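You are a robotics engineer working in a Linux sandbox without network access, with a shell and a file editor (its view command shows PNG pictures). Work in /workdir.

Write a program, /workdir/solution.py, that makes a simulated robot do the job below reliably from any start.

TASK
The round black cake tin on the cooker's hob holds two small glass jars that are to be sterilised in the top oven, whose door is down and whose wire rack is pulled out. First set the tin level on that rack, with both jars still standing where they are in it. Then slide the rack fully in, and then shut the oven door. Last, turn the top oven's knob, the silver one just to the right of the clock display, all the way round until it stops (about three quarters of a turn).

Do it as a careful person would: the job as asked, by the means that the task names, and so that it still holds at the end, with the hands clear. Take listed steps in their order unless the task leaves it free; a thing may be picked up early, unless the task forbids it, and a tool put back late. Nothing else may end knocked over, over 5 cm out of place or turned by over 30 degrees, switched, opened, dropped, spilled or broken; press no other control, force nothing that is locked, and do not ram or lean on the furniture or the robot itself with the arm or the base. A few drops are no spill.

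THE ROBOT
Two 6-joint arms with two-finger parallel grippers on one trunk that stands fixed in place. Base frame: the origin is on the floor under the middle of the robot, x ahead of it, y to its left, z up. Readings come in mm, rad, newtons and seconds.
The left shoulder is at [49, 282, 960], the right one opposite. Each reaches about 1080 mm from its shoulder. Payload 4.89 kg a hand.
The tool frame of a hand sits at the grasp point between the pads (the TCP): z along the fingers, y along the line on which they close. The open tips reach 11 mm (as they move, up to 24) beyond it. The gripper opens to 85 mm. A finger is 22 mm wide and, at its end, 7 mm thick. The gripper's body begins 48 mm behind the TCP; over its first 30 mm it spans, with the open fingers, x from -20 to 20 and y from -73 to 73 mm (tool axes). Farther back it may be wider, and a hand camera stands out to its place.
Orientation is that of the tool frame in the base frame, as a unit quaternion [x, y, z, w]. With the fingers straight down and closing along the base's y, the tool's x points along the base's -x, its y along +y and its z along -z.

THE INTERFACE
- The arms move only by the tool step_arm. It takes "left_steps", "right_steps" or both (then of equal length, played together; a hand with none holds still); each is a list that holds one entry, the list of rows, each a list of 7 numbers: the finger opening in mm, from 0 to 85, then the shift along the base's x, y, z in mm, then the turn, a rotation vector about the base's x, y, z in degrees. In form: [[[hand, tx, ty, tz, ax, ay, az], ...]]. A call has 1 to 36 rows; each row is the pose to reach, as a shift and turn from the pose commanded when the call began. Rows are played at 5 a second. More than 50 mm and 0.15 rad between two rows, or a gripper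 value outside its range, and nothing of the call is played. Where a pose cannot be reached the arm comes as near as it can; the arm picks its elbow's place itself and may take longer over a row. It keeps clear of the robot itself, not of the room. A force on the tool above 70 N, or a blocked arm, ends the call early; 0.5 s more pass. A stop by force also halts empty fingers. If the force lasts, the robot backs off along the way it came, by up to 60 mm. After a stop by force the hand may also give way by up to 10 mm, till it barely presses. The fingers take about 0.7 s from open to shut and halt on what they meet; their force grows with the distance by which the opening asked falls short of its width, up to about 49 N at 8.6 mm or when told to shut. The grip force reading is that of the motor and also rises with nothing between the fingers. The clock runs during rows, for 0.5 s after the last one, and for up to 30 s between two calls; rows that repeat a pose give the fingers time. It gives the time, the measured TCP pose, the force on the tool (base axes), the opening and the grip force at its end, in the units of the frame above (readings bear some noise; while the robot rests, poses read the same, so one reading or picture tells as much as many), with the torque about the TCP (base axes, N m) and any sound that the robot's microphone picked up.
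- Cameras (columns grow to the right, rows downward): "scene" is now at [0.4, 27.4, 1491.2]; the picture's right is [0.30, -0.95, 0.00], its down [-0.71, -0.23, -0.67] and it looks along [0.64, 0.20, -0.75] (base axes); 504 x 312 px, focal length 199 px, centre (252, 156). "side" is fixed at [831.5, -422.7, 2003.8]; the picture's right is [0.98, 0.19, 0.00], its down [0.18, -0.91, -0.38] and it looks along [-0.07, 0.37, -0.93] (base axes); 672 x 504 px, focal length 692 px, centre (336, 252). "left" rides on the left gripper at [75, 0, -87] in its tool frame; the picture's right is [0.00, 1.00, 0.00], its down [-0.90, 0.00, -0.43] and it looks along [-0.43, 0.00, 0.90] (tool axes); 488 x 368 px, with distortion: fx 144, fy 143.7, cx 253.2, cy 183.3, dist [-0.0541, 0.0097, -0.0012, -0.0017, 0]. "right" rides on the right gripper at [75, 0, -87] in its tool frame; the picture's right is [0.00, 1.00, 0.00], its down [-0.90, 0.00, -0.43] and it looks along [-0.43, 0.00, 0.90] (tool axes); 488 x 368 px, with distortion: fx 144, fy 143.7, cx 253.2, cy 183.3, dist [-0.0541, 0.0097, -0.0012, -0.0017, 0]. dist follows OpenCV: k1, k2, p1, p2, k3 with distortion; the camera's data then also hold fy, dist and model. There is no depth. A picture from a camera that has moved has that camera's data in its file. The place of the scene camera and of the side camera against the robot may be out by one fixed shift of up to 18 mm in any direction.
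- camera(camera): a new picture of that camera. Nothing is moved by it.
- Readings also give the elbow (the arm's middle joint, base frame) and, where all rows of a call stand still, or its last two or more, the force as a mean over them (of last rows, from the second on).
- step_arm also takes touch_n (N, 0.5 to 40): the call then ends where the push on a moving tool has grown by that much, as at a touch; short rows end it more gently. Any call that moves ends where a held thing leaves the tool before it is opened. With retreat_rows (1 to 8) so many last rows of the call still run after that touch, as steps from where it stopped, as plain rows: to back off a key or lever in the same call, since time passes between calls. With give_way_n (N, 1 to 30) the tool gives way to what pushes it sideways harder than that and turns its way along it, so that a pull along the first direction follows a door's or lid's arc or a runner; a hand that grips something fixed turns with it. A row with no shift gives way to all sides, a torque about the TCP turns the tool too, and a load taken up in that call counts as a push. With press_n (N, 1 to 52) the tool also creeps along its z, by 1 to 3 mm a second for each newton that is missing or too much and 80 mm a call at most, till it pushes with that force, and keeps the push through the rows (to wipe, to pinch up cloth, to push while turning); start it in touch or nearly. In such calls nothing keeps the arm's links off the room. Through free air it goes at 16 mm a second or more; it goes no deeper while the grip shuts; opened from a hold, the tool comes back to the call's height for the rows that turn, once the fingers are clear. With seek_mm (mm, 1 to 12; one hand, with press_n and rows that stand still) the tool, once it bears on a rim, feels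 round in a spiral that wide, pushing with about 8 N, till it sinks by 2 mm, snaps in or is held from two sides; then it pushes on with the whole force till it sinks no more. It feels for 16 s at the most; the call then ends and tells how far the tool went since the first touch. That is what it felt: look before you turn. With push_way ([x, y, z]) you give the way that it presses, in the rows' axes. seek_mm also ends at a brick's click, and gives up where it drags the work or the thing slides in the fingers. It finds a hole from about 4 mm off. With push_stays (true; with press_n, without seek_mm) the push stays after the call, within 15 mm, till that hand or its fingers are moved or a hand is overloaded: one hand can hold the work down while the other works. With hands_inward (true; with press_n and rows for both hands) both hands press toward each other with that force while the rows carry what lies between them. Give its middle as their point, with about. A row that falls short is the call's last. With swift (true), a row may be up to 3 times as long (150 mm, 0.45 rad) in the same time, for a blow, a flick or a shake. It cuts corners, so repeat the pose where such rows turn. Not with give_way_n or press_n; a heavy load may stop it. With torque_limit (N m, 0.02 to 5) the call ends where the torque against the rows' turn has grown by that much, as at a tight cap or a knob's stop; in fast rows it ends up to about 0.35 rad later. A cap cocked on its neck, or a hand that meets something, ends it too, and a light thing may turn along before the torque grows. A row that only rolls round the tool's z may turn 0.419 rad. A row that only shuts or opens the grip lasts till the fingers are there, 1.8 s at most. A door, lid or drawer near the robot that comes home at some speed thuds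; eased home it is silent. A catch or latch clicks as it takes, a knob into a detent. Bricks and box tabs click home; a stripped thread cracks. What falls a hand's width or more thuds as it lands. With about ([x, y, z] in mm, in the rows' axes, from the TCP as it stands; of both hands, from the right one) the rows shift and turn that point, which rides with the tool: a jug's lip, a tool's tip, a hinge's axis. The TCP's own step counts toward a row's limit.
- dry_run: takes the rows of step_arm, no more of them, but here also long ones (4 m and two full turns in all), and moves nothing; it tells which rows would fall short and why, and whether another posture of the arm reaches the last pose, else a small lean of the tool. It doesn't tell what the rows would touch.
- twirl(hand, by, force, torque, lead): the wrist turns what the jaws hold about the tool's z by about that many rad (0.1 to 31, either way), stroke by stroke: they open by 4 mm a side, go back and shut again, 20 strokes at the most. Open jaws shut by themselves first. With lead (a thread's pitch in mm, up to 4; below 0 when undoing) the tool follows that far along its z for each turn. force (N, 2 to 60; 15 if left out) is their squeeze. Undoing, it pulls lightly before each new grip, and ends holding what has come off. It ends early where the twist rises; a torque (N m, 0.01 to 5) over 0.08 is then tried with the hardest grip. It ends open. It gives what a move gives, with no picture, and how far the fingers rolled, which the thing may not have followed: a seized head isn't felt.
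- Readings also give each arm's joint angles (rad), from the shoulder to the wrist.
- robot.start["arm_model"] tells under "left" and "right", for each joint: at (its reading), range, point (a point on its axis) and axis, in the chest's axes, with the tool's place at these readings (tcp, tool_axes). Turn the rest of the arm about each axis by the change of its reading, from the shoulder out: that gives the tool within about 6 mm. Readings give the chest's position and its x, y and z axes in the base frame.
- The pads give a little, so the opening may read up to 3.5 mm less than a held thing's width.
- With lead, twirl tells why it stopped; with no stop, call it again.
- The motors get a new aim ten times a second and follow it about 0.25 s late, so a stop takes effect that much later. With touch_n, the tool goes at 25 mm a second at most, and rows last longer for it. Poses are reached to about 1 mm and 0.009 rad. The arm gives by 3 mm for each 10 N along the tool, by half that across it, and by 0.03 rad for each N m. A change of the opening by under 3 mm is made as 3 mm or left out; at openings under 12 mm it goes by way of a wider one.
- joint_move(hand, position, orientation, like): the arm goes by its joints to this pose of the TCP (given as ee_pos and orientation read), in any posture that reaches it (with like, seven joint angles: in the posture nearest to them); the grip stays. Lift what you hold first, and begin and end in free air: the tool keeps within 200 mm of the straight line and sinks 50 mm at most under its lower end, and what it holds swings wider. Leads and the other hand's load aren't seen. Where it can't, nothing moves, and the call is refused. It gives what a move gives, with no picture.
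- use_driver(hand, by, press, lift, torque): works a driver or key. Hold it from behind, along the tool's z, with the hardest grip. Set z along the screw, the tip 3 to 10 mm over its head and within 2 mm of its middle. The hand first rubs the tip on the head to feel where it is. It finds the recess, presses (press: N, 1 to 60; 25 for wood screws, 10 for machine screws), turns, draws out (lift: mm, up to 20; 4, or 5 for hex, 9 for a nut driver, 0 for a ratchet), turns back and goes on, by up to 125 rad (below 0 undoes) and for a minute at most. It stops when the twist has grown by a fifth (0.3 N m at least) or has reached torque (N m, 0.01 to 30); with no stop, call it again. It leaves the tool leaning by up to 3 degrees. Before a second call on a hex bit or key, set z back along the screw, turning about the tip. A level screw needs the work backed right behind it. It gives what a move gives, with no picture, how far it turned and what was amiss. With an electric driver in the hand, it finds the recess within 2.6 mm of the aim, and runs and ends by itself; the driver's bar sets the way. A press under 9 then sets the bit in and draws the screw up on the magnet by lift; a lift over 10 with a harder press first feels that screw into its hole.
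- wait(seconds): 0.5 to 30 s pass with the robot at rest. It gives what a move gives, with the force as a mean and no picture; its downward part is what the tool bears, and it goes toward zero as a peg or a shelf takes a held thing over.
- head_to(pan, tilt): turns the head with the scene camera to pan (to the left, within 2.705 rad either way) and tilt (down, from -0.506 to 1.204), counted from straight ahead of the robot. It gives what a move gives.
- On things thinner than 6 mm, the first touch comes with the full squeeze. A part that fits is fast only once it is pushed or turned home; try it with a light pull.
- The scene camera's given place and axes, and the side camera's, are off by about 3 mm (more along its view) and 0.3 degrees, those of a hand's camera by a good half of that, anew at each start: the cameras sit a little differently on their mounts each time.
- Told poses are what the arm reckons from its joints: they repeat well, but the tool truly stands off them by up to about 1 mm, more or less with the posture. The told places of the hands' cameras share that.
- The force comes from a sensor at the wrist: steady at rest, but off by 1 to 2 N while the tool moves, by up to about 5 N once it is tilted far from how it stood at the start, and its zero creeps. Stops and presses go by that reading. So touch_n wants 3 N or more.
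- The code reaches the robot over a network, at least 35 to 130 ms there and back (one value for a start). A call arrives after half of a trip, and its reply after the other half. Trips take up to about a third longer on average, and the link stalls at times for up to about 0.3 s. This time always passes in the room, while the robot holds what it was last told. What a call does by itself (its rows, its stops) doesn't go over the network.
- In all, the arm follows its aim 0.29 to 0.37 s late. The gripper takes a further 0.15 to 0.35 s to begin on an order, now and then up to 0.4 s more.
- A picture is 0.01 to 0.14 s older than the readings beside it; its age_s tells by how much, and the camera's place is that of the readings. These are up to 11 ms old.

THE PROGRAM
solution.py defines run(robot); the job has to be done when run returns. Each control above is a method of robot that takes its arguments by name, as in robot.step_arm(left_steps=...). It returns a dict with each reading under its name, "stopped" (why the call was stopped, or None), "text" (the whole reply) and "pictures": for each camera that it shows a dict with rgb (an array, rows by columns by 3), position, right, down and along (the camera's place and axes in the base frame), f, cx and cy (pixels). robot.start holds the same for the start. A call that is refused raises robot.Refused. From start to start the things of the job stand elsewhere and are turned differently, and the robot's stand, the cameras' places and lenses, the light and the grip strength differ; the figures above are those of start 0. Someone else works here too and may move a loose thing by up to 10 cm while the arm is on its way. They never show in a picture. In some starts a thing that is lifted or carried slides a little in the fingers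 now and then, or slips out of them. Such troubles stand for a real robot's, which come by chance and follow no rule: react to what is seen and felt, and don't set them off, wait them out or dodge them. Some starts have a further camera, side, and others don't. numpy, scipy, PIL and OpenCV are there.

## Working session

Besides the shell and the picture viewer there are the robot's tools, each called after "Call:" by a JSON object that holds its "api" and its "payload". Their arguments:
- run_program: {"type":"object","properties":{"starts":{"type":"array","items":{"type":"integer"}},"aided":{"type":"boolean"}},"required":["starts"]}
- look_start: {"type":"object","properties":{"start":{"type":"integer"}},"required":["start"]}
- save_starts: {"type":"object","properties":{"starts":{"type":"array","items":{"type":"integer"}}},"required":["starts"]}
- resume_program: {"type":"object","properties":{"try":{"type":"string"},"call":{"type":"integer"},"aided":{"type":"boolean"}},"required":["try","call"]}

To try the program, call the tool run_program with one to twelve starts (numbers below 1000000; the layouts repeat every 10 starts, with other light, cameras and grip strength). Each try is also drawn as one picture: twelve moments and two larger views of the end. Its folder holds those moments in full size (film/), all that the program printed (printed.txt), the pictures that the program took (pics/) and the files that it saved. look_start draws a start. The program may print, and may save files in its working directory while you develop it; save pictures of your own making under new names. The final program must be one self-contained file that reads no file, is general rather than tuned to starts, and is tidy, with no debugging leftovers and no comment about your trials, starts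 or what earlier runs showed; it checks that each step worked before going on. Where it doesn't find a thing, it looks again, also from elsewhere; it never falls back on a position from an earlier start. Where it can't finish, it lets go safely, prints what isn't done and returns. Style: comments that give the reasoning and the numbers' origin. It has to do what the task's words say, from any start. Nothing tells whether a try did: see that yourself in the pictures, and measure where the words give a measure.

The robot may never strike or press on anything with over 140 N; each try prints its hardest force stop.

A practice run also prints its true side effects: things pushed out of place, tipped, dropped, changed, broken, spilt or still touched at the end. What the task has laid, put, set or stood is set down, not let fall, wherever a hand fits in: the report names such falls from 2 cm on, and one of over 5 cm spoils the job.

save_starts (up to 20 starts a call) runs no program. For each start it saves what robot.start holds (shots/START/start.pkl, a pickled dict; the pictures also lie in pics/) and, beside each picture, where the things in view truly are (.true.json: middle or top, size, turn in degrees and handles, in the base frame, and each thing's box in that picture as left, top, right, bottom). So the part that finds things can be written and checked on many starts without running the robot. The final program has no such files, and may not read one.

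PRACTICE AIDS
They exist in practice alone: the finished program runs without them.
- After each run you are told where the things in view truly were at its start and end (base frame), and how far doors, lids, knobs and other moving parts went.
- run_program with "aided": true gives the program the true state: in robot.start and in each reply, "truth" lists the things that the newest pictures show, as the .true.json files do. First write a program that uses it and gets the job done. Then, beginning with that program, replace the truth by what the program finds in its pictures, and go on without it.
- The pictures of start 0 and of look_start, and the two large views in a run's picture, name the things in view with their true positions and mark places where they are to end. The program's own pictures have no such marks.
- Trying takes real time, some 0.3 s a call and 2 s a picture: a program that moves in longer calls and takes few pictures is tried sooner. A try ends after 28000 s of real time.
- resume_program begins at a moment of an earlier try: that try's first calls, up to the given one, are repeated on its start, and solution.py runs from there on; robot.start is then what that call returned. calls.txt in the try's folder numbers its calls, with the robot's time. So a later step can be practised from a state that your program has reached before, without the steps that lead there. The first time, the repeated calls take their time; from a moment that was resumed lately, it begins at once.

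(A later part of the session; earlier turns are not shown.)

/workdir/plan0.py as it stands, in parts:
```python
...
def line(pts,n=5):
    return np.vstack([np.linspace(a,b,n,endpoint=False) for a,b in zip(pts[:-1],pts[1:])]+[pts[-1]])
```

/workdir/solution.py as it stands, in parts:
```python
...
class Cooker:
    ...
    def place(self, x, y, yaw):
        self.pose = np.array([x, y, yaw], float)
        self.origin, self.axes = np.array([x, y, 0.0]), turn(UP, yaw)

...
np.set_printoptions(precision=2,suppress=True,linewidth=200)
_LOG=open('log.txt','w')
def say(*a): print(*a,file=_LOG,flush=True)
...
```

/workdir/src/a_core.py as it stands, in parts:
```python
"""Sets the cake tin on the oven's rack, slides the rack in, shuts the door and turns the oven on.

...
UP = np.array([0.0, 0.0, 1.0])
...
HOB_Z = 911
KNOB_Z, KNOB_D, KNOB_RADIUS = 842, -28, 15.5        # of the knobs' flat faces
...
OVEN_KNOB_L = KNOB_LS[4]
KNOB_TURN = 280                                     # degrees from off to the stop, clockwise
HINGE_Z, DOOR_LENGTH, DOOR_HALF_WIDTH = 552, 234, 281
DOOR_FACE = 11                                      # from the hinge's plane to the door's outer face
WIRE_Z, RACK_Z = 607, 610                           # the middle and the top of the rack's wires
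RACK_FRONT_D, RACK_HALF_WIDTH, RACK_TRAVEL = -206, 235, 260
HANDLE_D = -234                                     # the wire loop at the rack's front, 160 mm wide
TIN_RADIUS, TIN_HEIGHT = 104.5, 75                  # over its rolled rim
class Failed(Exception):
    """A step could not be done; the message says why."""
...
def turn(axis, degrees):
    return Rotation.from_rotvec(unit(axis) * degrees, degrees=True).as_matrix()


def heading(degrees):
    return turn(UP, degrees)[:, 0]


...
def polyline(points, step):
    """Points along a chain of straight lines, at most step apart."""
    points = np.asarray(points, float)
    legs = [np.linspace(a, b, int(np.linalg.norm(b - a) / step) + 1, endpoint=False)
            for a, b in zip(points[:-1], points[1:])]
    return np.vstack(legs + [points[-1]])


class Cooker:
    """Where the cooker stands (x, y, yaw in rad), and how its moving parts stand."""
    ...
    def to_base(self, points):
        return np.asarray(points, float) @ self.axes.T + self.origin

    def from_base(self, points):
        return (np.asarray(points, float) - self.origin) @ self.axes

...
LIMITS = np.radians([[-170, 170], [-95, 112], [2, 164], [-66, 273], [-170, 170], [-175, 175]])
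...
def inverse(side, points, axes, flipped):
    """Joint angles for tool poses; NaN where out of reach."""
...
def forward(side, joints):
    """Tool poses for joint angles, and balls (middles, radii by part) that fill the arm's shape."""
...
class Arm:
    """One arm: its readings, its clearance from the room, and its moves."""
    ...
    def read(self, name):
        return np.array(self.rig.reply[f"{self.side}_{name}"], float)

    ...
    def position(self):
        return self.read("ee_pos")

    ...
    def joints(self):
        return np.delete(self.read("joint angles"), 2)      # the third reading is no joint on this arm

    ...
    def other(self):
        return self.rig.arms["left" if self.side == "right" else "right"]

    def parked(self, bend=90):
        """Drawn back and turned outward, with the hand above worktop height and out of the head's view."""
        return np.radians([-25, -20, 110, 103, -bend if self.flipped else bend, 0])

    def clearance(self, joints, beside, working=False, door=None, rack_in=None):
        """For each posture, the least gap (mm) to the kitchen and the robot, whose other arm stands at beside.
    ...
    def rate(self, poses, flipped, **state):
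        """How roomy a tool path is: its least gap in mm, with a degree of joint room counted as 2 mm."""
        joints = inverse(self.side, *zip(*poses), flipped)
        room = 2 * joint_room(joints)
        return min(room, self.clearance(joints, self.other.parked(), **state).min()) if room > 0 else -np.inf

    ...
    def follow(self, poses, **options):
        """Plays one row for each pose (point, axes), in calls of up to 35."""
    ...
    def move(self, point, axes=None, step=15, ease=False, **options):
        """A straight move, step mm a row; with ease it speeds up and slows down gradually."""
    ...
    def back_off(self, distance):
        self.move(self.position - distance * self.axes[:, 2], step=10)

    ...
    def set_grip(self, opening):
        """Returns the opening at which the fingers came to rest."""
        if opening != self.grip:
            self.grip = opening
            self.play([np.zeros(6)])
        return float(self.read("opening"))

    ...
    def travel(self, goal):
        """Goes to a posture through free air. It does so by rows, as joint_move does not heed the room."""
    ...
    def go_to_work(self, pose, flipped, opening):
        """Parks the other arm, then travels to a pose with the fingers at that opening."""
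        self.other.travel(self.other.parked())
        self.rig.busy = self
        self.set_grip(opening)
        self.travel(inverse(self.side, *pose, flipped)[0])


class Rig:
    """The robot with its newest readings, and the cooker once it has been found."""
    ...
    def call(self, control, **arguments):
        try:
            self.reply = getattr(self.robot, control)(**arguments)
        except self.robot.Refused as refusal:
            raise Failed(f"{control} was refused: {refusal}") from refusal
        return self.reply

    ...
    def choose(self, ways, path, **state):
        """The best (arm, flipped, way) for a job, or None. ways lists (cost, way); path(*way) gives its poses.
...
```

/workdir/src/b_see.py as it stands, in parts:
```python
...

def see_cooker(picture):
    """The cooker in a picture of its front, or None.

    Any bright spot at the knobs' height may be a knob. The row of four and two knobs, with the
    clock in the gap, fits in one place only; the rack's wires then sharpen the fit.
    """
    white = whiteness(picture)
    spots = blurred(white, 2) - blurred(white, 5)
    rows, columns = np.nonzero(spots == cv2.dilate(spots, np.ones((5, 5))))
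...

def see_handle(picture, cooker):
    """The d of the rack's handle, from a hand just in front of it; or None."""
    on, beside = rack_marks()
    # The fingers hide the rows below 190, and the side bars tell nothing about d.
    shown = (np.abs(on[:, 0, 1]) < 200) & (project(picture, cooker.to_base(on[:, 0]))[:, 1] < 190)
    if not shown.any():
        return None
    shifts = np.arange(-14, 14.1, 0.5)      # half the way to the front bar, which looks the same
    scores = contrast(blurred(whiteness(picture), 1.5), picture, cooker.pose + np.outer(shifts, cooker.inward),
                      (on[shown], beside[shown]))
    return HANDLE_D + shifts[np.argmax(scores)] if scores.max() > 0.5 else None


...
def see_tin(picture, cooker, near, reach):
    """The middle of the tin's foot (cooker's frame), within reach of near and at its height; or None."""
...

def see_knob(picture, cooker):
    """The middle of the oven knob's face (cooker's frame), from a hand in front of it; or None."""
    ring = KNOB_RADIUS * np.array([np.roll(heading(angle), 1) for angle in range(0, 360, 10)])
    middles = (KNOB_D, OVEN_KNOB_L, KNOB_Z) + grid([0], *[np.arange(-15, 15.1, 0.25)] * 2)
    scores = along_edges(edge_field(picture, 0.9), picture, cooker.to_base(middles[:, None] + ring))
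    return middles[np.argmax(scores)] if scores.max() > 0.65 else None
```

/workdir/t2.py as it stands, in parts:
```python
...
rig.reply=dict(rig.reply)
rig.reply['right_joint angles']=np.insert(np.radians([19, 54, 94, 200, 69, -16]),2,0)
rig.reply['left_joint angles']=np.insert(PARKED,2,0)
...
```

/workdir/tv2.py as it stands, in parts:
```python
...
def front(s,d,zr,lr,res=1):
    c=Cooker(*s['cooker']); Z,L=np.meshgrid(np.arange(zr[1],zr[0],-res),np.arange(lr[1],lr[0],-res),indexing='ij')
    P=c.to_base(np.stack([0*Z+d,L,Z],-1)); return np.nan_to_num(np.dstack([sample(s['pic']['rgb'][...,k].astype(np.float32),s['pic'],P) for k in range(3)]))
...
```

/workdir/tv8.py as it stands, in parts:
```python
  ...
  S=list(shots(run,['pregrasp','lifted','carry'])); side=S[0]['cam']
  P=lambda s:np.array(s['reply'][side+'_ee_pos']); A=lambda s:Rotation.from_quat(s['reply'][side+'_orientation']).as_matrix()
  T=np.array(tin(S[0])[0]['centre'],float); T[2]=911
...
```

```bash
cd /workdir; cat > src/c_steps.py <<'EOF'


# ---------------------------------------------------------------------------
# Looking for things
# ---------------------------------------------------------------------------
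# Places (d, l, z) and pitches from which a hand's camera takes in the knobs with the rack, or the hob.
FRONT_VIEWS = (((-230, 0, 1020), 55), ((-280, 70, 1060), 52), ((-200, -80, 1050), 60))
HOB_VIEWS = (((-130, -60, 1220), 48), ((-130, 120, 1220), 48), ((-90, -170, 1200), 55))
NARROW = 26     # an opening that keeps the fingers out of the view, and goes over the rim with 9 mm a side


def head_pictures(rig):
    """Pictures of the room from the head, one direction after another, with the arms out of the way."""
    for pan in (0.3, -0.4, 0.9, -1.0):
        for arm in rig.arms.values():
            arm.travel(arm.parked())
        rig.call("head_to", pan=pan, tilt=0.8)
        yield rig.picture("scene")


def hand_pictures(rig, views):
    """Pictures from a hand, one viewpoint after another, for as long as more are asked for."""
    def path(point, pitch, yaw):
        return [(rig.cooker.to_base(point), rig.cooker.tool(pitch, yaw))]

    for point, pitch in views:
        ways = [(abs(d) / 10 + abs(l) / 20 + abs(yaw) / 5, (np.add(point, (d, l, 0)), pitch, yaw))
                for d, l, yaw in itertools.product((0, -40, 30), (0, 70, -70), (0, -25, 25))]
        chosen = rig.choose(ways, path)
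        if chosen:
            arm, flipped, way = chosen
            arm.go_to_work(path(*way)[0], flipped, NARROW)
            yield rig.picture(arm.side)


def find_cooker(rig):
    """The head gives the cooker's place to about 2 cm; a hand's closer picture has to bear that out."""
    for picture in itertools.chain([rig.robot.start["pictures"]["scene"]], head_pictures(rig)):
        rough = see_cooker(picture)
        if rough is None:
            continue
        rig.cooker = rough
        for close in hand_pictures(rig, FRONT_VIEWS):
            cooker = see_cooker(close)
            if cooker and np.linalg.norm(cooker.origin - rough.origin) < 50 and cooker.inward @ rough.inward > 0.998:
                rig.cooker = cooker
                return
    raise Failed("no picture shows the cooker with its rack pulled out")


def find_tin(rig, level):
    """The foot of the tin, which stands on the hob or on the rack, as level says."""
    name, views, d, reach = ("hob", HOB_VIEWS, 250, 330) if level == HOB_Z else ("rack", FRONT_VIEWS, -50, 200)
    for picture in itertools.chain(hand_pictures(rig, views), head_pictures(rig)):
        foot = see_tin(picture, rig.cooker, np.array([d, 0, level]), reach)
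        if foot is not None:
            return foot
    raise Failed(f"no picture shows the tin on the {name}")


def backed(pose, distance):
    """A pose drawn back along the fingers."""
    point, axes = pose
    return point - distance * axes[:, 2], axes


def feel_way_to(arm, pose, standoff):
    """Lines up before a pose and goes in gently. If the fingers meet anything, it backs off and says False."""
    if arm.move(*backed(pose, standoff)) or arm.move(*pose, step=5, touch_n=5):
        arm.back_off(standoff)
        return False
    return True


# ---------------------------------------------------------------------------
# The tin. It is wider than the gripper opens, so it is pinched by its wall,
# one finger inside and one outside, with the rolled rim caught above the pads.
# A place of the tin is (d, l, z, spin): its foot, and how far it has been turned.
# ---------------------------------------------------------------------------
WALL_RADIUS = 99.5
# (tilt along the wall, depth of the TCP under the rim, lean across the wall). A tilted hand reaches farther,
# but its body would meet the rim, so it grips less deep. The lean allows for the wall's flare and curve.
DEEP_GRIPS = ((0, 30, 2), (20, 29, 2), (30, 27, 2))
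FAR_GRIPS = ((40, 22, 4), (48, 17, 6), (55, 12, 9))
# The jars stand side by side along l, so the inner finger has least room within 30 degrees of that line.
AZIMUTHS = [angle for angle in range(0, 360, 15) if abs(heading(angle)[1]) < 0.88]
LOOK_BACK = 85      # from here the fingers are clear of the rim and the camera sees most of it
HOVER = 18          # the far side sags by up to 3 degrees, 11 mm; any higher would only lengthen a fall
RACK_HOVER = 35     # more at the end of the way, by when the tin may have slid in the fingers
BRINK_D = 100       # the foremost place at which the hob bears the whole tin
OUT_D = -165        # here it passes the knobs with 28 mm to spare
HANGING = 4.4       # N; tin and jars weigh 5.7 N, and about half of that while one side rests on something


def rim_pose(cooker, grasp, place):
    """The hand's pose for holding the tin at a place. side says which way round the hand is."""
    azimuth, side, (tilt, depth, lean) = grasp
    radial = heading(azimuth + place[3])
    y, z = side * radial, turn(radial, side * tilt) @ -UP       # tilted so that the camera rises
    axes = turn(np.cross(UP, radial), lean) @ np.column_stack([np.cross(y, z), y, z])
    return cooker.to_base(place[:3] + WALL_RADIUS * radial + (TIN_HEIGHT - depth) * UP), cooker.axes @ axes


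def tin_stages(foot, goal):
    """The places through which the tin goes from its foot to just above the goal."""
    d, l, z, spin = goal
    if z == HOB_Z:
        return np.array([goal])                                 # drawn along the hob, not lifted
    lifted = np.append(foot + HOVER * UP, 0)
    if foot[2] == RACK_Z:
        return np.array([lifted, (d, l, z + HOVER, spin)])
    out = np.array([OUT_D, l, HOB_Z + HOVER, spin])
    brink = lifted + (out - lifted) * max(0, (foot[0] - BRINK_D) / (foot[0] - OUT_D))
    return np.array([lifted, brink, out + (0, 0, 20, 0), (OUT_D, l, z + RACK_HOVER, spin), (d, l, z + RACK_HOVER, spin)])


def plan_tin(rig, foot, shunned):
    """(arm, flipped, (grasp, goal)) for the tin's next move.

    The goal is the rack's middle, or as near to it as the hand gets under the control panel. Only a
    deep grip holds the tin level, so a tin too far off for one is first drawn to the hob's front.
    """
    def path(grasp, goal):
        places = polyline([np.append(foot, 0), *tin_stages(foot, goal), goal], 120)
        poses = [rim_pose(rig.cooker, grasp, place) for place in places]
        return [backed(poses[0], LOOK_BACK), *poses, backed(poses[-1], LOOK_BACK)]

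    def reachable(grasp):
        poses = [rim_pose(rig.cooker, grasp, np.append(foot, 0))]
        return any(arm.rate(poses, flipped, working=True) > 0 for arm in rig.arms.values() for flipped in (False, True))

    def best(grips, goals):
        grasps = filter(reachable, itertools.product(AZIMUTHS, (1, -1), grips))
        return rig.choose([(cost + grasp[2][0] / 20 + 10 * shunned.count(grasp[0]), (grasp, goal))
                           for grasp in grasps for cost, goal in goals], path, working=True)

    on_rack = [((abs(d) + abs(l)) / 12 + abs(spin) / 5, (d, l, RACK_Z, spin))
               for d, l, spin in itertools.product((0, -25, -50), (0, -70, 70), (0, -20, 20))]
    plan = best(DEEP_GRIPS, on_rack)
    if plan is None and foot[2] == HOB_Z:
        # Towards the robot, along the hob's front; 125 leaves the whole foot on the glass.
        towards = np.sign(rig.cooker.from_base(np.zeros(3))[1] - foot[1])
        nearer = [(0, (125, np.clip(foot[1] + towards * shift, -170, 170), HOB_Z, 0)) for shift in (80, 40)]
        plan = best(DEEP_GRIPS + FAR_GRIPS, nearer)
    if plan is None:
        raise Failed("no hand reaches both the tin and the rack")
    return plan


def carry_tin(arm, grasp, foot, goal, unloaded):
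    """Moves the gripped tin as far as it stays well in hand, and sets it down. Returns about where it stands.

    unloaded is the upward force that the wrist read before it gripped.
    """
    cooker, stages = arm.rig.cooker, tin_stages(foot, goal)
    offset = arm.axes.T @ (cooker.to_base(foot) - arm.position)

    def load():
        return unloaded - arm.read("wrist_force")[2]

    def held():
        return arm.read("opening") > 3

    def where():
        return cooker.from_base(arm.position + arm.axes @ offset)

    for done, stage in enumerate(stages):
        stopped = arm.move(*rim_pose(cooker, grasp, stage), step=25, ease=True)
        if stopped or (stage[2] != HOB_Z and load() < HANGING):
            break
    level = RACK_Z if where()[2] < RACK_Z + 2 * RACK_HOVER else HOB_Z
    if held() and level == HOB_Z and where()[0] < 40:
        # Nothing is under the tin here, so it goes back to the hob the way it came.
        for stage in stages[1:done][::-1]:
            if arm.move(*rim_pose(cooker, grasp, stage), ease=True):
                raise Failed("the tin can go neither on nor back, so the hand keeps hold of it")
    if held():
        arm.move(arm.position - (where()[2] - level + 10) * UP, step=2.5, touch_n=4)
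        # The sagging side lands first. Small steps follow till the hand presses on it, and so it stands flat.
        for _ in range(10):
            if load() < -3:
                break
            arm.move(arm.position - 2.5 * UP)
    return np.append(where()[:2], level)


def move_tin(rig):
    """Each round looks, grips, moves the tin as far as that goes well, lets go and looks again."""
    foot, shunned = find_tin(rig, HOB_Z), []
    for _ in range(10):
        arm, flipped, (grasp, goal) = plan_tin(rig, foot, shunned)
        arm.go_to_work(backed(rim_pose(rig.cooker, grasp, np.append(foot, 0)), LOOK_BACK), flipped, NARROW)
        seen = see_tin(rig.picture(arm.side), rig.cooker, foot, 130)
        if seen is None:
            shunned.append(grasp[0])
        elif np.linalg.norm(seen - foot) < 20:      # any farther off, and the grasp is planned anew
            foot = seen
            if feel_way_to(arm, rim_pose(rig.cooker, grasp, np.append(foot, 0)), LOOK_BACK):
                unloaded = arm.read("wrist_force")[2]
                if 3 < arm.set_grip(0) < 14:        # the rim is 7 mm thick; a tilted pad spans its curve
                    foot = carry_tin(arm, grasp, foot, goal, unloaded)
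                arm.set_grip(NARROW)
                arm.back_off(LOOK_BACK)
            else:
                shunned.append(grasp[0])
            seen = see_tin(rig.picture(arm.side), rig.cooker, foot, 130)
        foot = find_tin(rig, foot[2]) if seen is None else seen
        # It has to stand 20 mm inside the rack's front and side bars.
        if foot[2] == RACK_Z and min(foot[0] - RACK_FRONT_D, RACK_HALF_WIDTH - abs(foot[1])) > TIN_RADIUS + 20:
            return
    raise Failed("ten rounds did not get the tin onto the rack")


# ---------------------------------------------------------------------------
# The rack. The fingertips pinch its wire handle from above and push it in.
# ---------------------------------------------------------------------------
def handle_pose(cooker, d, l, first_pitch, last_pitch, roll):
    """The hand's pose with the handle at d. It flattens on the way, to get under the control panel."""
    tool = cooker.tool(np.interp(d - HANDLE_D, (0, RACK_TRAVEL), (first_pitch, last_pitch)), 0, roll)
    # The wire lies half way along the 24 mm by which the shut tips reach beyond the TCP.
    return backed((cooker.to_base((d, l, WIRE_Z)), tool), 12)


def push_rack(rig):
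    cooker = rig.cooker

    def path(*way):
        poses = [handle_pose(cooker, HANDLE_D + depth, *way) for depth in np.linspace(0, RACK_TRAVEL, 7)]
        point, axes = backed(poses[-1], 30)
        return [backed(poses[0], 50), *poses, (point, axes), (point - 120 * cooker.inward, axes)]

    def handle_d():
        """Where the fingers' middle line meets the wire's height: the grip centres the wire on that line."""
        along = arm.axes[:, 2]
        return cooker.from_base(arm.position + along * (WIRE_Z - arm.position[2]) / along[2])[0]

    ways = [((first - last) / 10 + abs(l) / 50, (l, first, last, roll))
            for l, first, last, roll in itertools.product((0, -45, 45), (50, 65, 80), (40, 50), (90, -90))]
    chosen = rig.choose(ways, path, working=True, rack_in=2 * RACK_TRAVEL)      # the rack is no obstacle here
    if chosen is None:
        raise Failed("no hand can follow the rack's handle all the way")
    arm, flipped, way = chosen
    for standoff in (50, 70, 90):
        arm.go_to_work(backed(handle_pose(cooker, HANDLE_D, *way), standoff), flipped, 20)
        d = see_handle(rig.picture(arm.side), cooker)
        if d is not None and feel_way_to(arm, handle_pose(cooker, d, *way), 50):
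            if 3 < arm.set_grip(0) < 10:        # the wire is 6 mm thick
                break
            arm.set_grip(20)
            arm.back_off(50)
    else:
        raise Failed("the hand did not get hold of the rack's handle")

    # It starts and ends gradually, so that the jars stay put, and feels its way over the last 15 mm.
    start = handle_d()
    shares = (1 - np.cos(np.linspace(0, np.pi, 36)[1:])) / 2
    jammed = arm.follow([handle_pose(cooker, start + share * (RACK_TRAVEL - 15), *way) for share in shares])
    home = False
    for push in (15, 30, 45):
        if not (jammed or home):
            stopped = arm.move(arm.position + 30 * cooker.inward, step=1, touch_n=push)
            home = stopped and handle_d() - start > RACK_TRAVEL - 4
    end = handle_d()
    cooker.rack_in = end - start
    arm.set_grip(20)
    arm.back_off(30)
    arm.move(arm.position - 120 * cooker.inward, step=25)
    if not home:
        raise Failed(f"the rack went in by {end - start:.0f} of {RACK_TRAVEL} mm")
    # The rack's end stop tells the cooker's place along d better than any picture.
    cooker.origin += (end - HANDLE_D - RACK_TRAVEL) * cooker.inward


# ---------------------------------------------------------------------------
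# The door. Its handle hangs underneath, out of reach, so the shut fingers go
# under the strip between handle and edge, raise it and press it home.
# ---------------------------------------------------------------------------
def door_pose(cooker, angle, l, first_pitch, roll):
    """The hand's pose with the fingertips' upper corner on the door's face, 15 to 11 mm from its edge."""
    pitch = np.interp(angle, (0, 90), (first_pitch, 36))
    tool = cooker.tool(pitch, 0, roll)
    radius = DOOR_LENGTH - np.interp(angle, (0, 90), (15, 11))
    # While the door lies flatter than the fingers, its edge rests on them and the tips stand off its face.
    out = DOOR_FACE + max(0, 15 * np.tan(np.radians(pitch - angle)))
    corner = cooker.to_base(turn([0, 1, 0], angle) @ (-radius, l, -out) + HINGE_Z * UP)
    return backed((corner - 11 * np.sign(tool[2, 0]) * tool[:, 0], tool), 24)       # half a finger's width


def shut_door(rig):
    cooker = rig.cooker
    angles = np.linspace(-2, 90, 10)

    def path(*way):
        poses = [door_pose(cooker, angle, *way) for angle in angles]
        return [backed(poses[0], 60), *poses, backed(poses[-1], 70)]

    ways = [(abs(way[0]) / 100, way) for way in itertools.product((0, -110, 110, -220, 220), (25, 35), (0, 180))]
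    chosen = rig.choose(ways, path, working=True, door=np.r_[2, 2, angles[1:], 90])
    if chosen is None:
        raise Failed("no hand can follow the door all the way")
    arm, flipped, way = chosen
    arc = [door_pose(cooker, angle, *way) for angle in np.linspace(-2, 85, 35)]
    arm.go_to_work(backed(arc[0], 60), flipped, 0)
    if not feel_way_to(arm, arc[0], 60):
        raise Failed("the fingers met something on their way under the door")
    jammed = arm.follow(arc)
    clicked = shut = False
    for push in (25, 45):
        if not (jammed or shut):
            arm.move(arm.position + 35 * cooker.inward, step=1.5, touch_n=push)
            clicked = clicked or "click" in rig.reply["text"]
            # The catch has to be heard, and the door has to be upright to within a degree, 4 mm.
            shut = clicked and (door_pose(cooker, 90, *way)[0] - arm.position) @ cooker.inward < 4
    if not shut:
        # Let go here, the door could fall open, so it is led down again.
        reached = np.argmin([np.linalg.norm(point - arm.position) for point, _ in arc])
        arm.follow(arc[reached::-1])
        arm.back_off(60)
        raise Failed("the door did not latch")
    cooker.door = 90
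    arm.back_off(70)


# ---------------------------------------------------------------------------
# The knob. The wrist's roll spans 350 degrees, so one grip does the whole turn.
# ---------------------------------------------------------------------------
def turn_knob(rig):
    cooker = rig.cooker

    def pose(roll, standoff, middle=(KNOB_D, OVEN_KNOB_L, KNOB_Z)):
        return backed((cooker.to_base(middle), cooker.tool(0, 0, roll)), standoff)

    def path(roll):
        # With the TCP 8 mm before the face, the tips stay clear of the panel.
        return ([pose(roll + angle, 60) for angle in range(180, -1, -45)]
                + [pose(roll + angle, 8) for angle in range(0, 301, 50)] + [pose(roll + 300, 90)])

    chosen = rig.choose([(0, (roll,)) for roll in range(0, 360, 10)], path, working=True)
    if chosen is None:
        raise Failed("no hand can turn the knob all the way")
    arm, flipped, (roll,) = chosen
    turned = 0
    for standoff, limit in ((60, 0.3), (75, 0.5), (50, 0.8)):
        # The camera's errors turn with the hand, so they cancel over two pictures half a turn apart.
        arm.go_to_work(pose(roll + 180, standoff), flipped, 50)
        first = see_knob(rig.picture(arm.side), cooker)
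        arm.roll(-180, 20)
        second = see_knob(rig.picture(arm.side), cooker)
        if first is None or second is None or not feel_way_to(arm, pose(roll, 8, (first + second) / 2), 40):
            continue
        at_stop = False
        if abs(arm.set_grip(0) - 2 * KNOB_RADIUS) < 5:
            start = arm.joints[5]
            # Quick rows would overrun the stop, so the last 25 degrees go slowly.
            quick = KNOB_TURN - 25 - turned
            stopped = (quick > 0 and arm.roll(quick, 10, torque_limit=limit)) or arm.roll(45, 2.5, torque_limit=limit)
            turned += abs(np.degrees(arm.joints[5] - start))
            at_stop = stopped and turned > KNOB_TURN - 10       # any sooner, and it was only stiff
            if at_stop:
                arm.roll(4, 2)                                  # takes up the give of the arm and the pads
        arm.set_grip(50)
        arm.back_off(80)
        if at_stop:
            return
    raise Failed(f"the knob's stop was not felt after {turned:.0f} degrees")


def draw_back(rig):
    rig.busy.travel(rig.busy.parked())


def run(robot):
    rig = Rig(robot)
    steps = ((find_cooker, "find the cooker"), (move_tin, "set the tin on the rack"), (push_rack, "slide the rack in"),
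             (shut_door, "shut the door"), (turn_knob, "turn the knob"), (draw_back, "draw the arm back"))
    for number, (step, _) in enumerate(steps):
        try:
            step(rig)
        except Failed as trouble:
            print(f"Stopped, because {trouble}. Not done: {', '.join(name for _, name in steps[number:])}.")
            return
    print("The tin is in the oven, the door is shut and the knob is at its stop.")
EOF
cat > src/dbg.py <<'EOF'


# ---- dev wrapper ----
import time as _time, pickle as _pickle, sys as _sys
np.set_printoptions(precision=2,suppress=True,linewidth=200)
_LOG=open('log.txt','w')
def say(*a): print(*a,file=_LOG,flush=True)
def _caller():
    f=_sys._getframe(2); names=[]
    while f and f.f_code.co_name!='run':
        if not f.f_code.co_name.startswith(('_','<')) and f.f_code.co_name not in ('play','follow','call'): names.append(f.f_code.co_name)
        f=f.f_back
    return '<'.join(names[:2])
_call=Rig.call
def _logged_call(self,control,**kw):
    r=_call(self,control,**kw)
    side='left' if 'left_steps' in kw or kw.get('hand')=='left' else 'right'
    arm=self.arms[side]; c=self.cooker; A=c.axes if c else np.eye(3)
    extra=[l[:70] for l in r['text'].split('\n') if not l.startswith(('left','right','chest','head','time'))]
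    n=len(kw.get(side+'_steps',[[]])[0])
    say(f"{_caller():28s}",side[0],n,'t',r['time'],'p',(c.from_base(arm.position) if c else arm.position).round(1).tolist(),'F',(arm.read('wrist_force')@A).round(1).tolist(),'T',(arm.read('torque')@A).round(2).tolist(),'o',arm.read('opening'),'q',np.degrees(arm.joints).round().astype(int).tolist(),extra or '')
    return r
Rig.call=_logged_call
_SHOTS=[]
def _true_cooker(things):
    for t in things:
        if t['name']=='top oven door':
            a=t['axis']; yaw=np.round(np.arctan2(a[0],-a[1])/(np.pi/4))*np.pi/4
            return Cooker(*t['pivot'][:2],yaw)
def _logged_picture(self,cam):
    r=self.robot.camera(camera=cam); pic=r['pictures'][cam]; th=r.get('truth',[])
    _SHOTS.append(dict(tag=_caller(),cam=cam,pic=pic,truth=th,cooker=None if self.cooker is None else self.cooker.pose.copy(),reply={k:v for k,v in self.reply.items() if k not in('pictures','truth','text')}))
    _pickle.dump(_SHOTS,open('shots.pkl','wb'))
    if th and self.cooker is not None:
        say('   TRUE',' | '.join(f"{t['name'][-4:]} {self.cooker.from_base(t['centre']).round().astype(int).tolist()} "+' '.join(f'{k}={t[k]}' for k in ('tilt','now') if k in t) for t in th if 'centre' in t and t['name'] in ('cake tin','yoghurt jar','top oven door','top oven rack','top oven knob')))
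    return pic
Rig.picture=_logged_picture
def _wrap(name,show):
    f=globals()[name]
    def g(*a,**k):
        t=_time.process_time(); r=f(*a,**k); say('   ',name,None if r is None else show(r),f'cpu {_time.process_time()-t:.1f}'); return r
    globals()[name]=g
_wrap('see_cooker',lambda c:(c.origin[:2].round(1),round(np.degrees(c.yaw),2)))
for _n in ('see_tin','see_handle','see_knob'): _wrap(_n,lambda v:np.round(v,1))
_choose=Rig.choose
def _logged_choose(self,ways,path,**state):
    t=_time.process_time(); r=_choose(self,ways,path,**state)
    say('    choose',None if r is None else (r[0].side,bool(r[1]),r[2],round(float(r[0].rate(path(*r[2]),r[1],**state)),1)),len(ways),f'cpu {_time.process_time()-t:.1f}'); return r
Rig.choose=_logged_choose
_route=Arm.route
def _logged_route(self,goal):
    t=_time.process_time(); r=_route(self,goal); p=polyline(r,0.03)
    say('    route',self.side,np.degrees(goal).round().astype(int).tolist(),len(r),'len',round(len(p)*0.03,1),'gap',self.clearance(p,self.other.joints).min().round(),f'cpu {_time.process_time()-t:.1f}'); return r
Arm.route=_logged_route
EOF
cat > build.sh <<'EOF'
#!/bin/bash
cd /workdir; cat src/a_core.py src/b_see.py src/c_steps.py > final.py
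if [ "$1" = final ]; then cp final.py solution.py; else cat final.py src/dbg.py > solution.py; fi
EOF
chmod +x build.sh; ./build.sh
cat > sim.py <<'EOF'
"""Kinematic stand-in for the robot: perfect perception, no physics. Exercises planning and routes."""
import pickle,json,sys,os,time
os.makedirs('/tmp/simw',exist_ok=True)
src=open('/workdir/solution.py').read(); os.chdir('/tmp/simw'); exec(src.replace("open('log.txt','w')","open(f'log{os.getpid()}.txt','w')"))
class Refused(Exception): pass
class Sim:
    Refused=Refused
    def __init__(s,n,pose=None,tin=None):
        s.start=pickle.load(open(f'/workdir/shots/{n}/start.pkl','rb'))
        th=sum([json.load(open(f'/workdir/shots/{n}/pics/000_{c}.true.json'))['things'] for c in ['side','scene'] if os.path.exists(f'/workdir/shots/{n}/pics/000_{c}.true.json')],[])
        s.c=_true_cooker(th); s.tin=s.c.from_base([t for t in th if t['name']=='cake tin'][0]['centre'])*[1,1,0]+[0,0,HOB_Z]
        if pose is not None: s.c=Cooker(*pose)
        if tin is not None: s.tin=np.array([*tin,HOB_Z],float)
        s.q={k:np.delete(s.start[k+'_joint angles'],2).astype(float) for k in('left','right')}; s.o=dict(left=85,right=85); s.t=0; s.hold=None; s.F=0; s.calls=0
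    def reply(s,stopped=None,text=''):
        r=dict(stopped=stopped,text=text,time=round(s.t,1))
        for k,q in s.q.items():
            p,a,_=forward(k,q); r[k+'_ee_pos']=p[0]; r[k+'_orientation']=Rotation.from_matrix(a[0]).as_quat(); r[k+'_joint angles']=np.insert(q,2,0)
            r[k+'_wrist_force']=[0,0,s.F]; r[k+'_torque']=[0,0,0]; r[k+'_opening']=s.o[k]
        return r
    def camera(s,camera): return dict(pictures={camera:None})
    def head_to(s,**k): return s.reply()
    def joint_move(s,hand,position,orientation,like): s.q[hand]=np.delete(like,2); s.t+=1.5; return s.reply()
    def step_arm(s,touch_n=None,torque_limit=None,**k):
        (key,(rows,)),=k.items(); side=key[:-6]; s.calls+=1
        if len(rows)>36: raise Refused('rows')
        p0,a0,_=forward(side,s.q[side]); p0,a0=p0[0],a0[0]; last=np.zeros(6); stopped=None; text=''
        for row in np.array(rows):
            R=Rotation.from_rotvec(row[4:],degrees=True); d=(R*Rotation.from_rotvec(last[3:],degrees=True).inv()).as_rotvec()
            rollonly=np.linalg.norm(np.cross(d,a0[:,2]))<0.01
            if np.linalg.norm(row[1:4]-last[:3])>50 or np.linalg.norm(d)>(0.419 if rollonly else 0.15): raise Refused(f'row too long {row} {last}')
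            last=row[1:]; p,a=p0+row[1:4],R.as_matrix()@a0; c=s.c.from_base(p); s.t+=.2
            if s.hold=='tin':
                foot=s.c.from_base(p+a@s.off); lev=HOB_Z if foot[2]>HOB_Z-20 and foot[0]>40 else RACK_Z
                s.F=-5.7 if foot[2]>lev+2 else 5
                if foot[2]<lev-1: stopped='touch'; break
                s.tin=np.append(foot[:2],lev)
            if s.hold=='rack' and s.c.from_base(p+12*a[:,2])[0]>HANDLE_D+260.5: stopped='touch'; break
            if s.hold=='door' and touch_n and c[0]>-36.5 and c[2]>700: stopped='touch'; text='click'; break
            q=inverse(side,p,a,s.q[side][4]<0)[0]
            if np.isnan(q).any() or np.abs(q-s.q[side]).max()>0.5 or (q<LIMITS[:,0]).any() or (q>LIMITS[:,1]).any(): raise Refused(f'IK {np.degrees(q)} {np.degrees(s.q[side])}')
            if s.hold=='knob' and torque_limit and abs(q[5]-s.roll0)>np.radians(284): stopped='torque'; break
            s.q[side]=q
            if row[0]>0: s.o[side]=row[0]; s.hold=None; s.F=0
            elif s.hold is None:
                if np.linalg.norm(c-s.tin)<130: s.hold,s.o[side],s.off='tin',7,a.T@(s.c.to_base(s.tin)-p)
                elif abs(c[0]+240)<20 and abs(c[2]-615)<10: s.hold,s.o[side]='rack',5.6
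                elif np.linalg.norm(c-(-36,-175,842))<8: s.hold,s.o[side],s.roll0='knob',29.6,q[5]
                else: s.hold,s.o[side]='door',0
        s.t+=.5
        return s.reply(stopped,text)
def go(n,pose=None,tin=None):
    s=Sim(n,pose,tin); G=globals()
    G['see_cooker']=lambda p:Cooker(*s.c.pose); G['see_tin']=lambda *a:s.tin.copy(); G['see_handle']=lambda *a:HANDLE_D; G['see_knob']=lambda *a:np.array([KNOB_D,OVEN_KNOB_L,KNOB_Z])
    t=time.time(); run(s); return s,time.time()-t
if __name__=='__main__':
    n=int(sys.argv[1]); s,t=go(n); _LOG.flush()
    print('== layout',n,'time',round(s.t),'calls',s.calls,'cpu',round(t),'tin',s.tin.round())
    print(''.join(l for l in open(_LOG.name) if 'choose' in l or ('route' in l and ('] 2 len' not in l))))
EOF
nproc; for n in 0 1 2 3; do OMP_NUM_THREADS=1 python sim.py $n > /tmp/s$n.txt 2>&1 & done; wait; cat /tmp/s[0-3].txt
```

```text
2
Stopped, because the right arm was stopped on its way: touch. Not done: shut the door, turn the knob, draw the arm back.
== layout 0 time 84 calls 31 cpu 7 tin [-204. -108.  610.]
    choose ('right', False, (array([-230,    0, 1020]), 55, 0), 104.0) 27 cpu 0.0
    choose ('right', False, (array([-130,  -60, 1220]), 48, 0), 104.0) 27 cpu 0.0
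    choose ('left', False, ((120, -1, (30, 27, 2)), (-50, 0, 610, 20)), 29.6) 810 cpu 1.9
    route left [19, 57, 25, 82, 120, -86] 30 len 3.5 gap 25.0 cpu 0.3
    choose ('right', False, (0, 50, 50, 90), 35.9) 36 cpu 0.0
    route left [-25, -20, 110, 103, 90, 0] 26 len 2.7 gap 25.0 cpu 0.3
    route right [12, 60, 116, 211, 69, 63] 29 len 3.4 gap 16.0 cpu 0.4
    choose ('right', False, (0, 25, 0), 32.3) 20 cpu 0.0
    route right [5, 91, 102, 251, 54, -20] 28 len 2.9 gap 24.0 cpu 0.2

Stopped, because the right arm was stopped on its way: touch. Not done: shut the door, turn the knob, draw the arm back.
== layout 1 time 111 calls 33 cpu 5 tin [  4.  42. 610.]
    choose ('right', True, (array([-230,    0, 1020]), 55, 0), 40.0) 27 cpu 0.0
    choose ('right', False, (array([-130,  -60, 1220]), 48, 0), 46.1) 27 cpu 0.0
    choose ('right', False, ((180, 1, (30, 27, 2)), (-25, 0, 610, 0)), 31.9) 2781 cpu 0.8
    choose ('right', False, (45, 80, 50, 90), 22.1) 36 cpu 0.2
    route right [-12, 44, 153, 207, 88, 79] 41 len 4.7 gap -21.0 cpu 0.4
    choose ('right', True, (-220, 35, 0), 32.3) 20 cpu 0.1
    route right [-25, -20, 110, 103, 20, 0] 43 len 4.8 gap 26.0 cpu 0.4

Stopped, because the right arm was stopped on its way: touch. Not done: shut the door, turn the knob, draw the arm back.
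== layout 2 time 109 calls 41 cpu 7 tin [-180. -126.  610.]
    choose ('right', False, (array([-230,    0, 1020]), 55, 0), 104.0) 27 cpu 0.0
    choose ('right', False, (array([-130,  -60, 1220]), 48, 0), 104.0) 27 cpu 0.0
    choose None 540 cpu 1.7
    choose ('left', False, ((150, 1, (20, 29, 2)), (125, np.float64(-59.30003589374988), 911, 0)), 45.6) 106 cpu 0.1
    choose ('right', False, ((210, 1, (30, 27, 2)), (-25, 0, 610, 0)), 29.0) 1377 cpu 0.9
    choose ('right', False, (0, 50, 50, 90), 35.9) 36 cpu 0.0
    route right [17, 60, 118, 214, 72, 68] 42 len 4.9 gap 17.0 cpu 0.3
    choose ('right', False, (0, 25, 0), 32.3) 20 cpu 0.0
    route right [10, 92, 103, 255, 59, -16] 30 len 3.4 gap 24.0 cpu 0.3

Stopped, because the right arm was stopped on its way: touch. Not done: shut the door, turn the knob, draw the arm back.
== layout 3 time 124 calls 34 cpu 6 tin [ -64. -270.  610.]
    choose ('right', True, (array([-230,    0, 1020]), 55, 0), 32.0) 27 cpu 0.0
    choose ('right', False, (array([-130,  -60, 1220]), 48, 0), 44.4) 27 cpu 0.0
    choose ('right', False, ((180, -1, (20, 29, 2)), (-25, 0, 610, 0)), 31.8) 2673 cpu 0.6
    choose ('right', True, (0, 50, 40, 90), 24.6) 36 cpu 0.2
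    route right [-25, -20, 110, 103, 20, 0] 22 len 2.5 gap 29.0 cpu 0.3
    route right [-75, 50, 148, 30, -52, -161] 54 len 6.1 gap 17.0 cpu 0.9
    choose ('right', True, (-220, 35, 0), 32.3) 20 cpu 0.1
    route right [-98, 75, 111, -5, -36, 77] 46 len 5.2 gap 15.0 cpu 0.5
```

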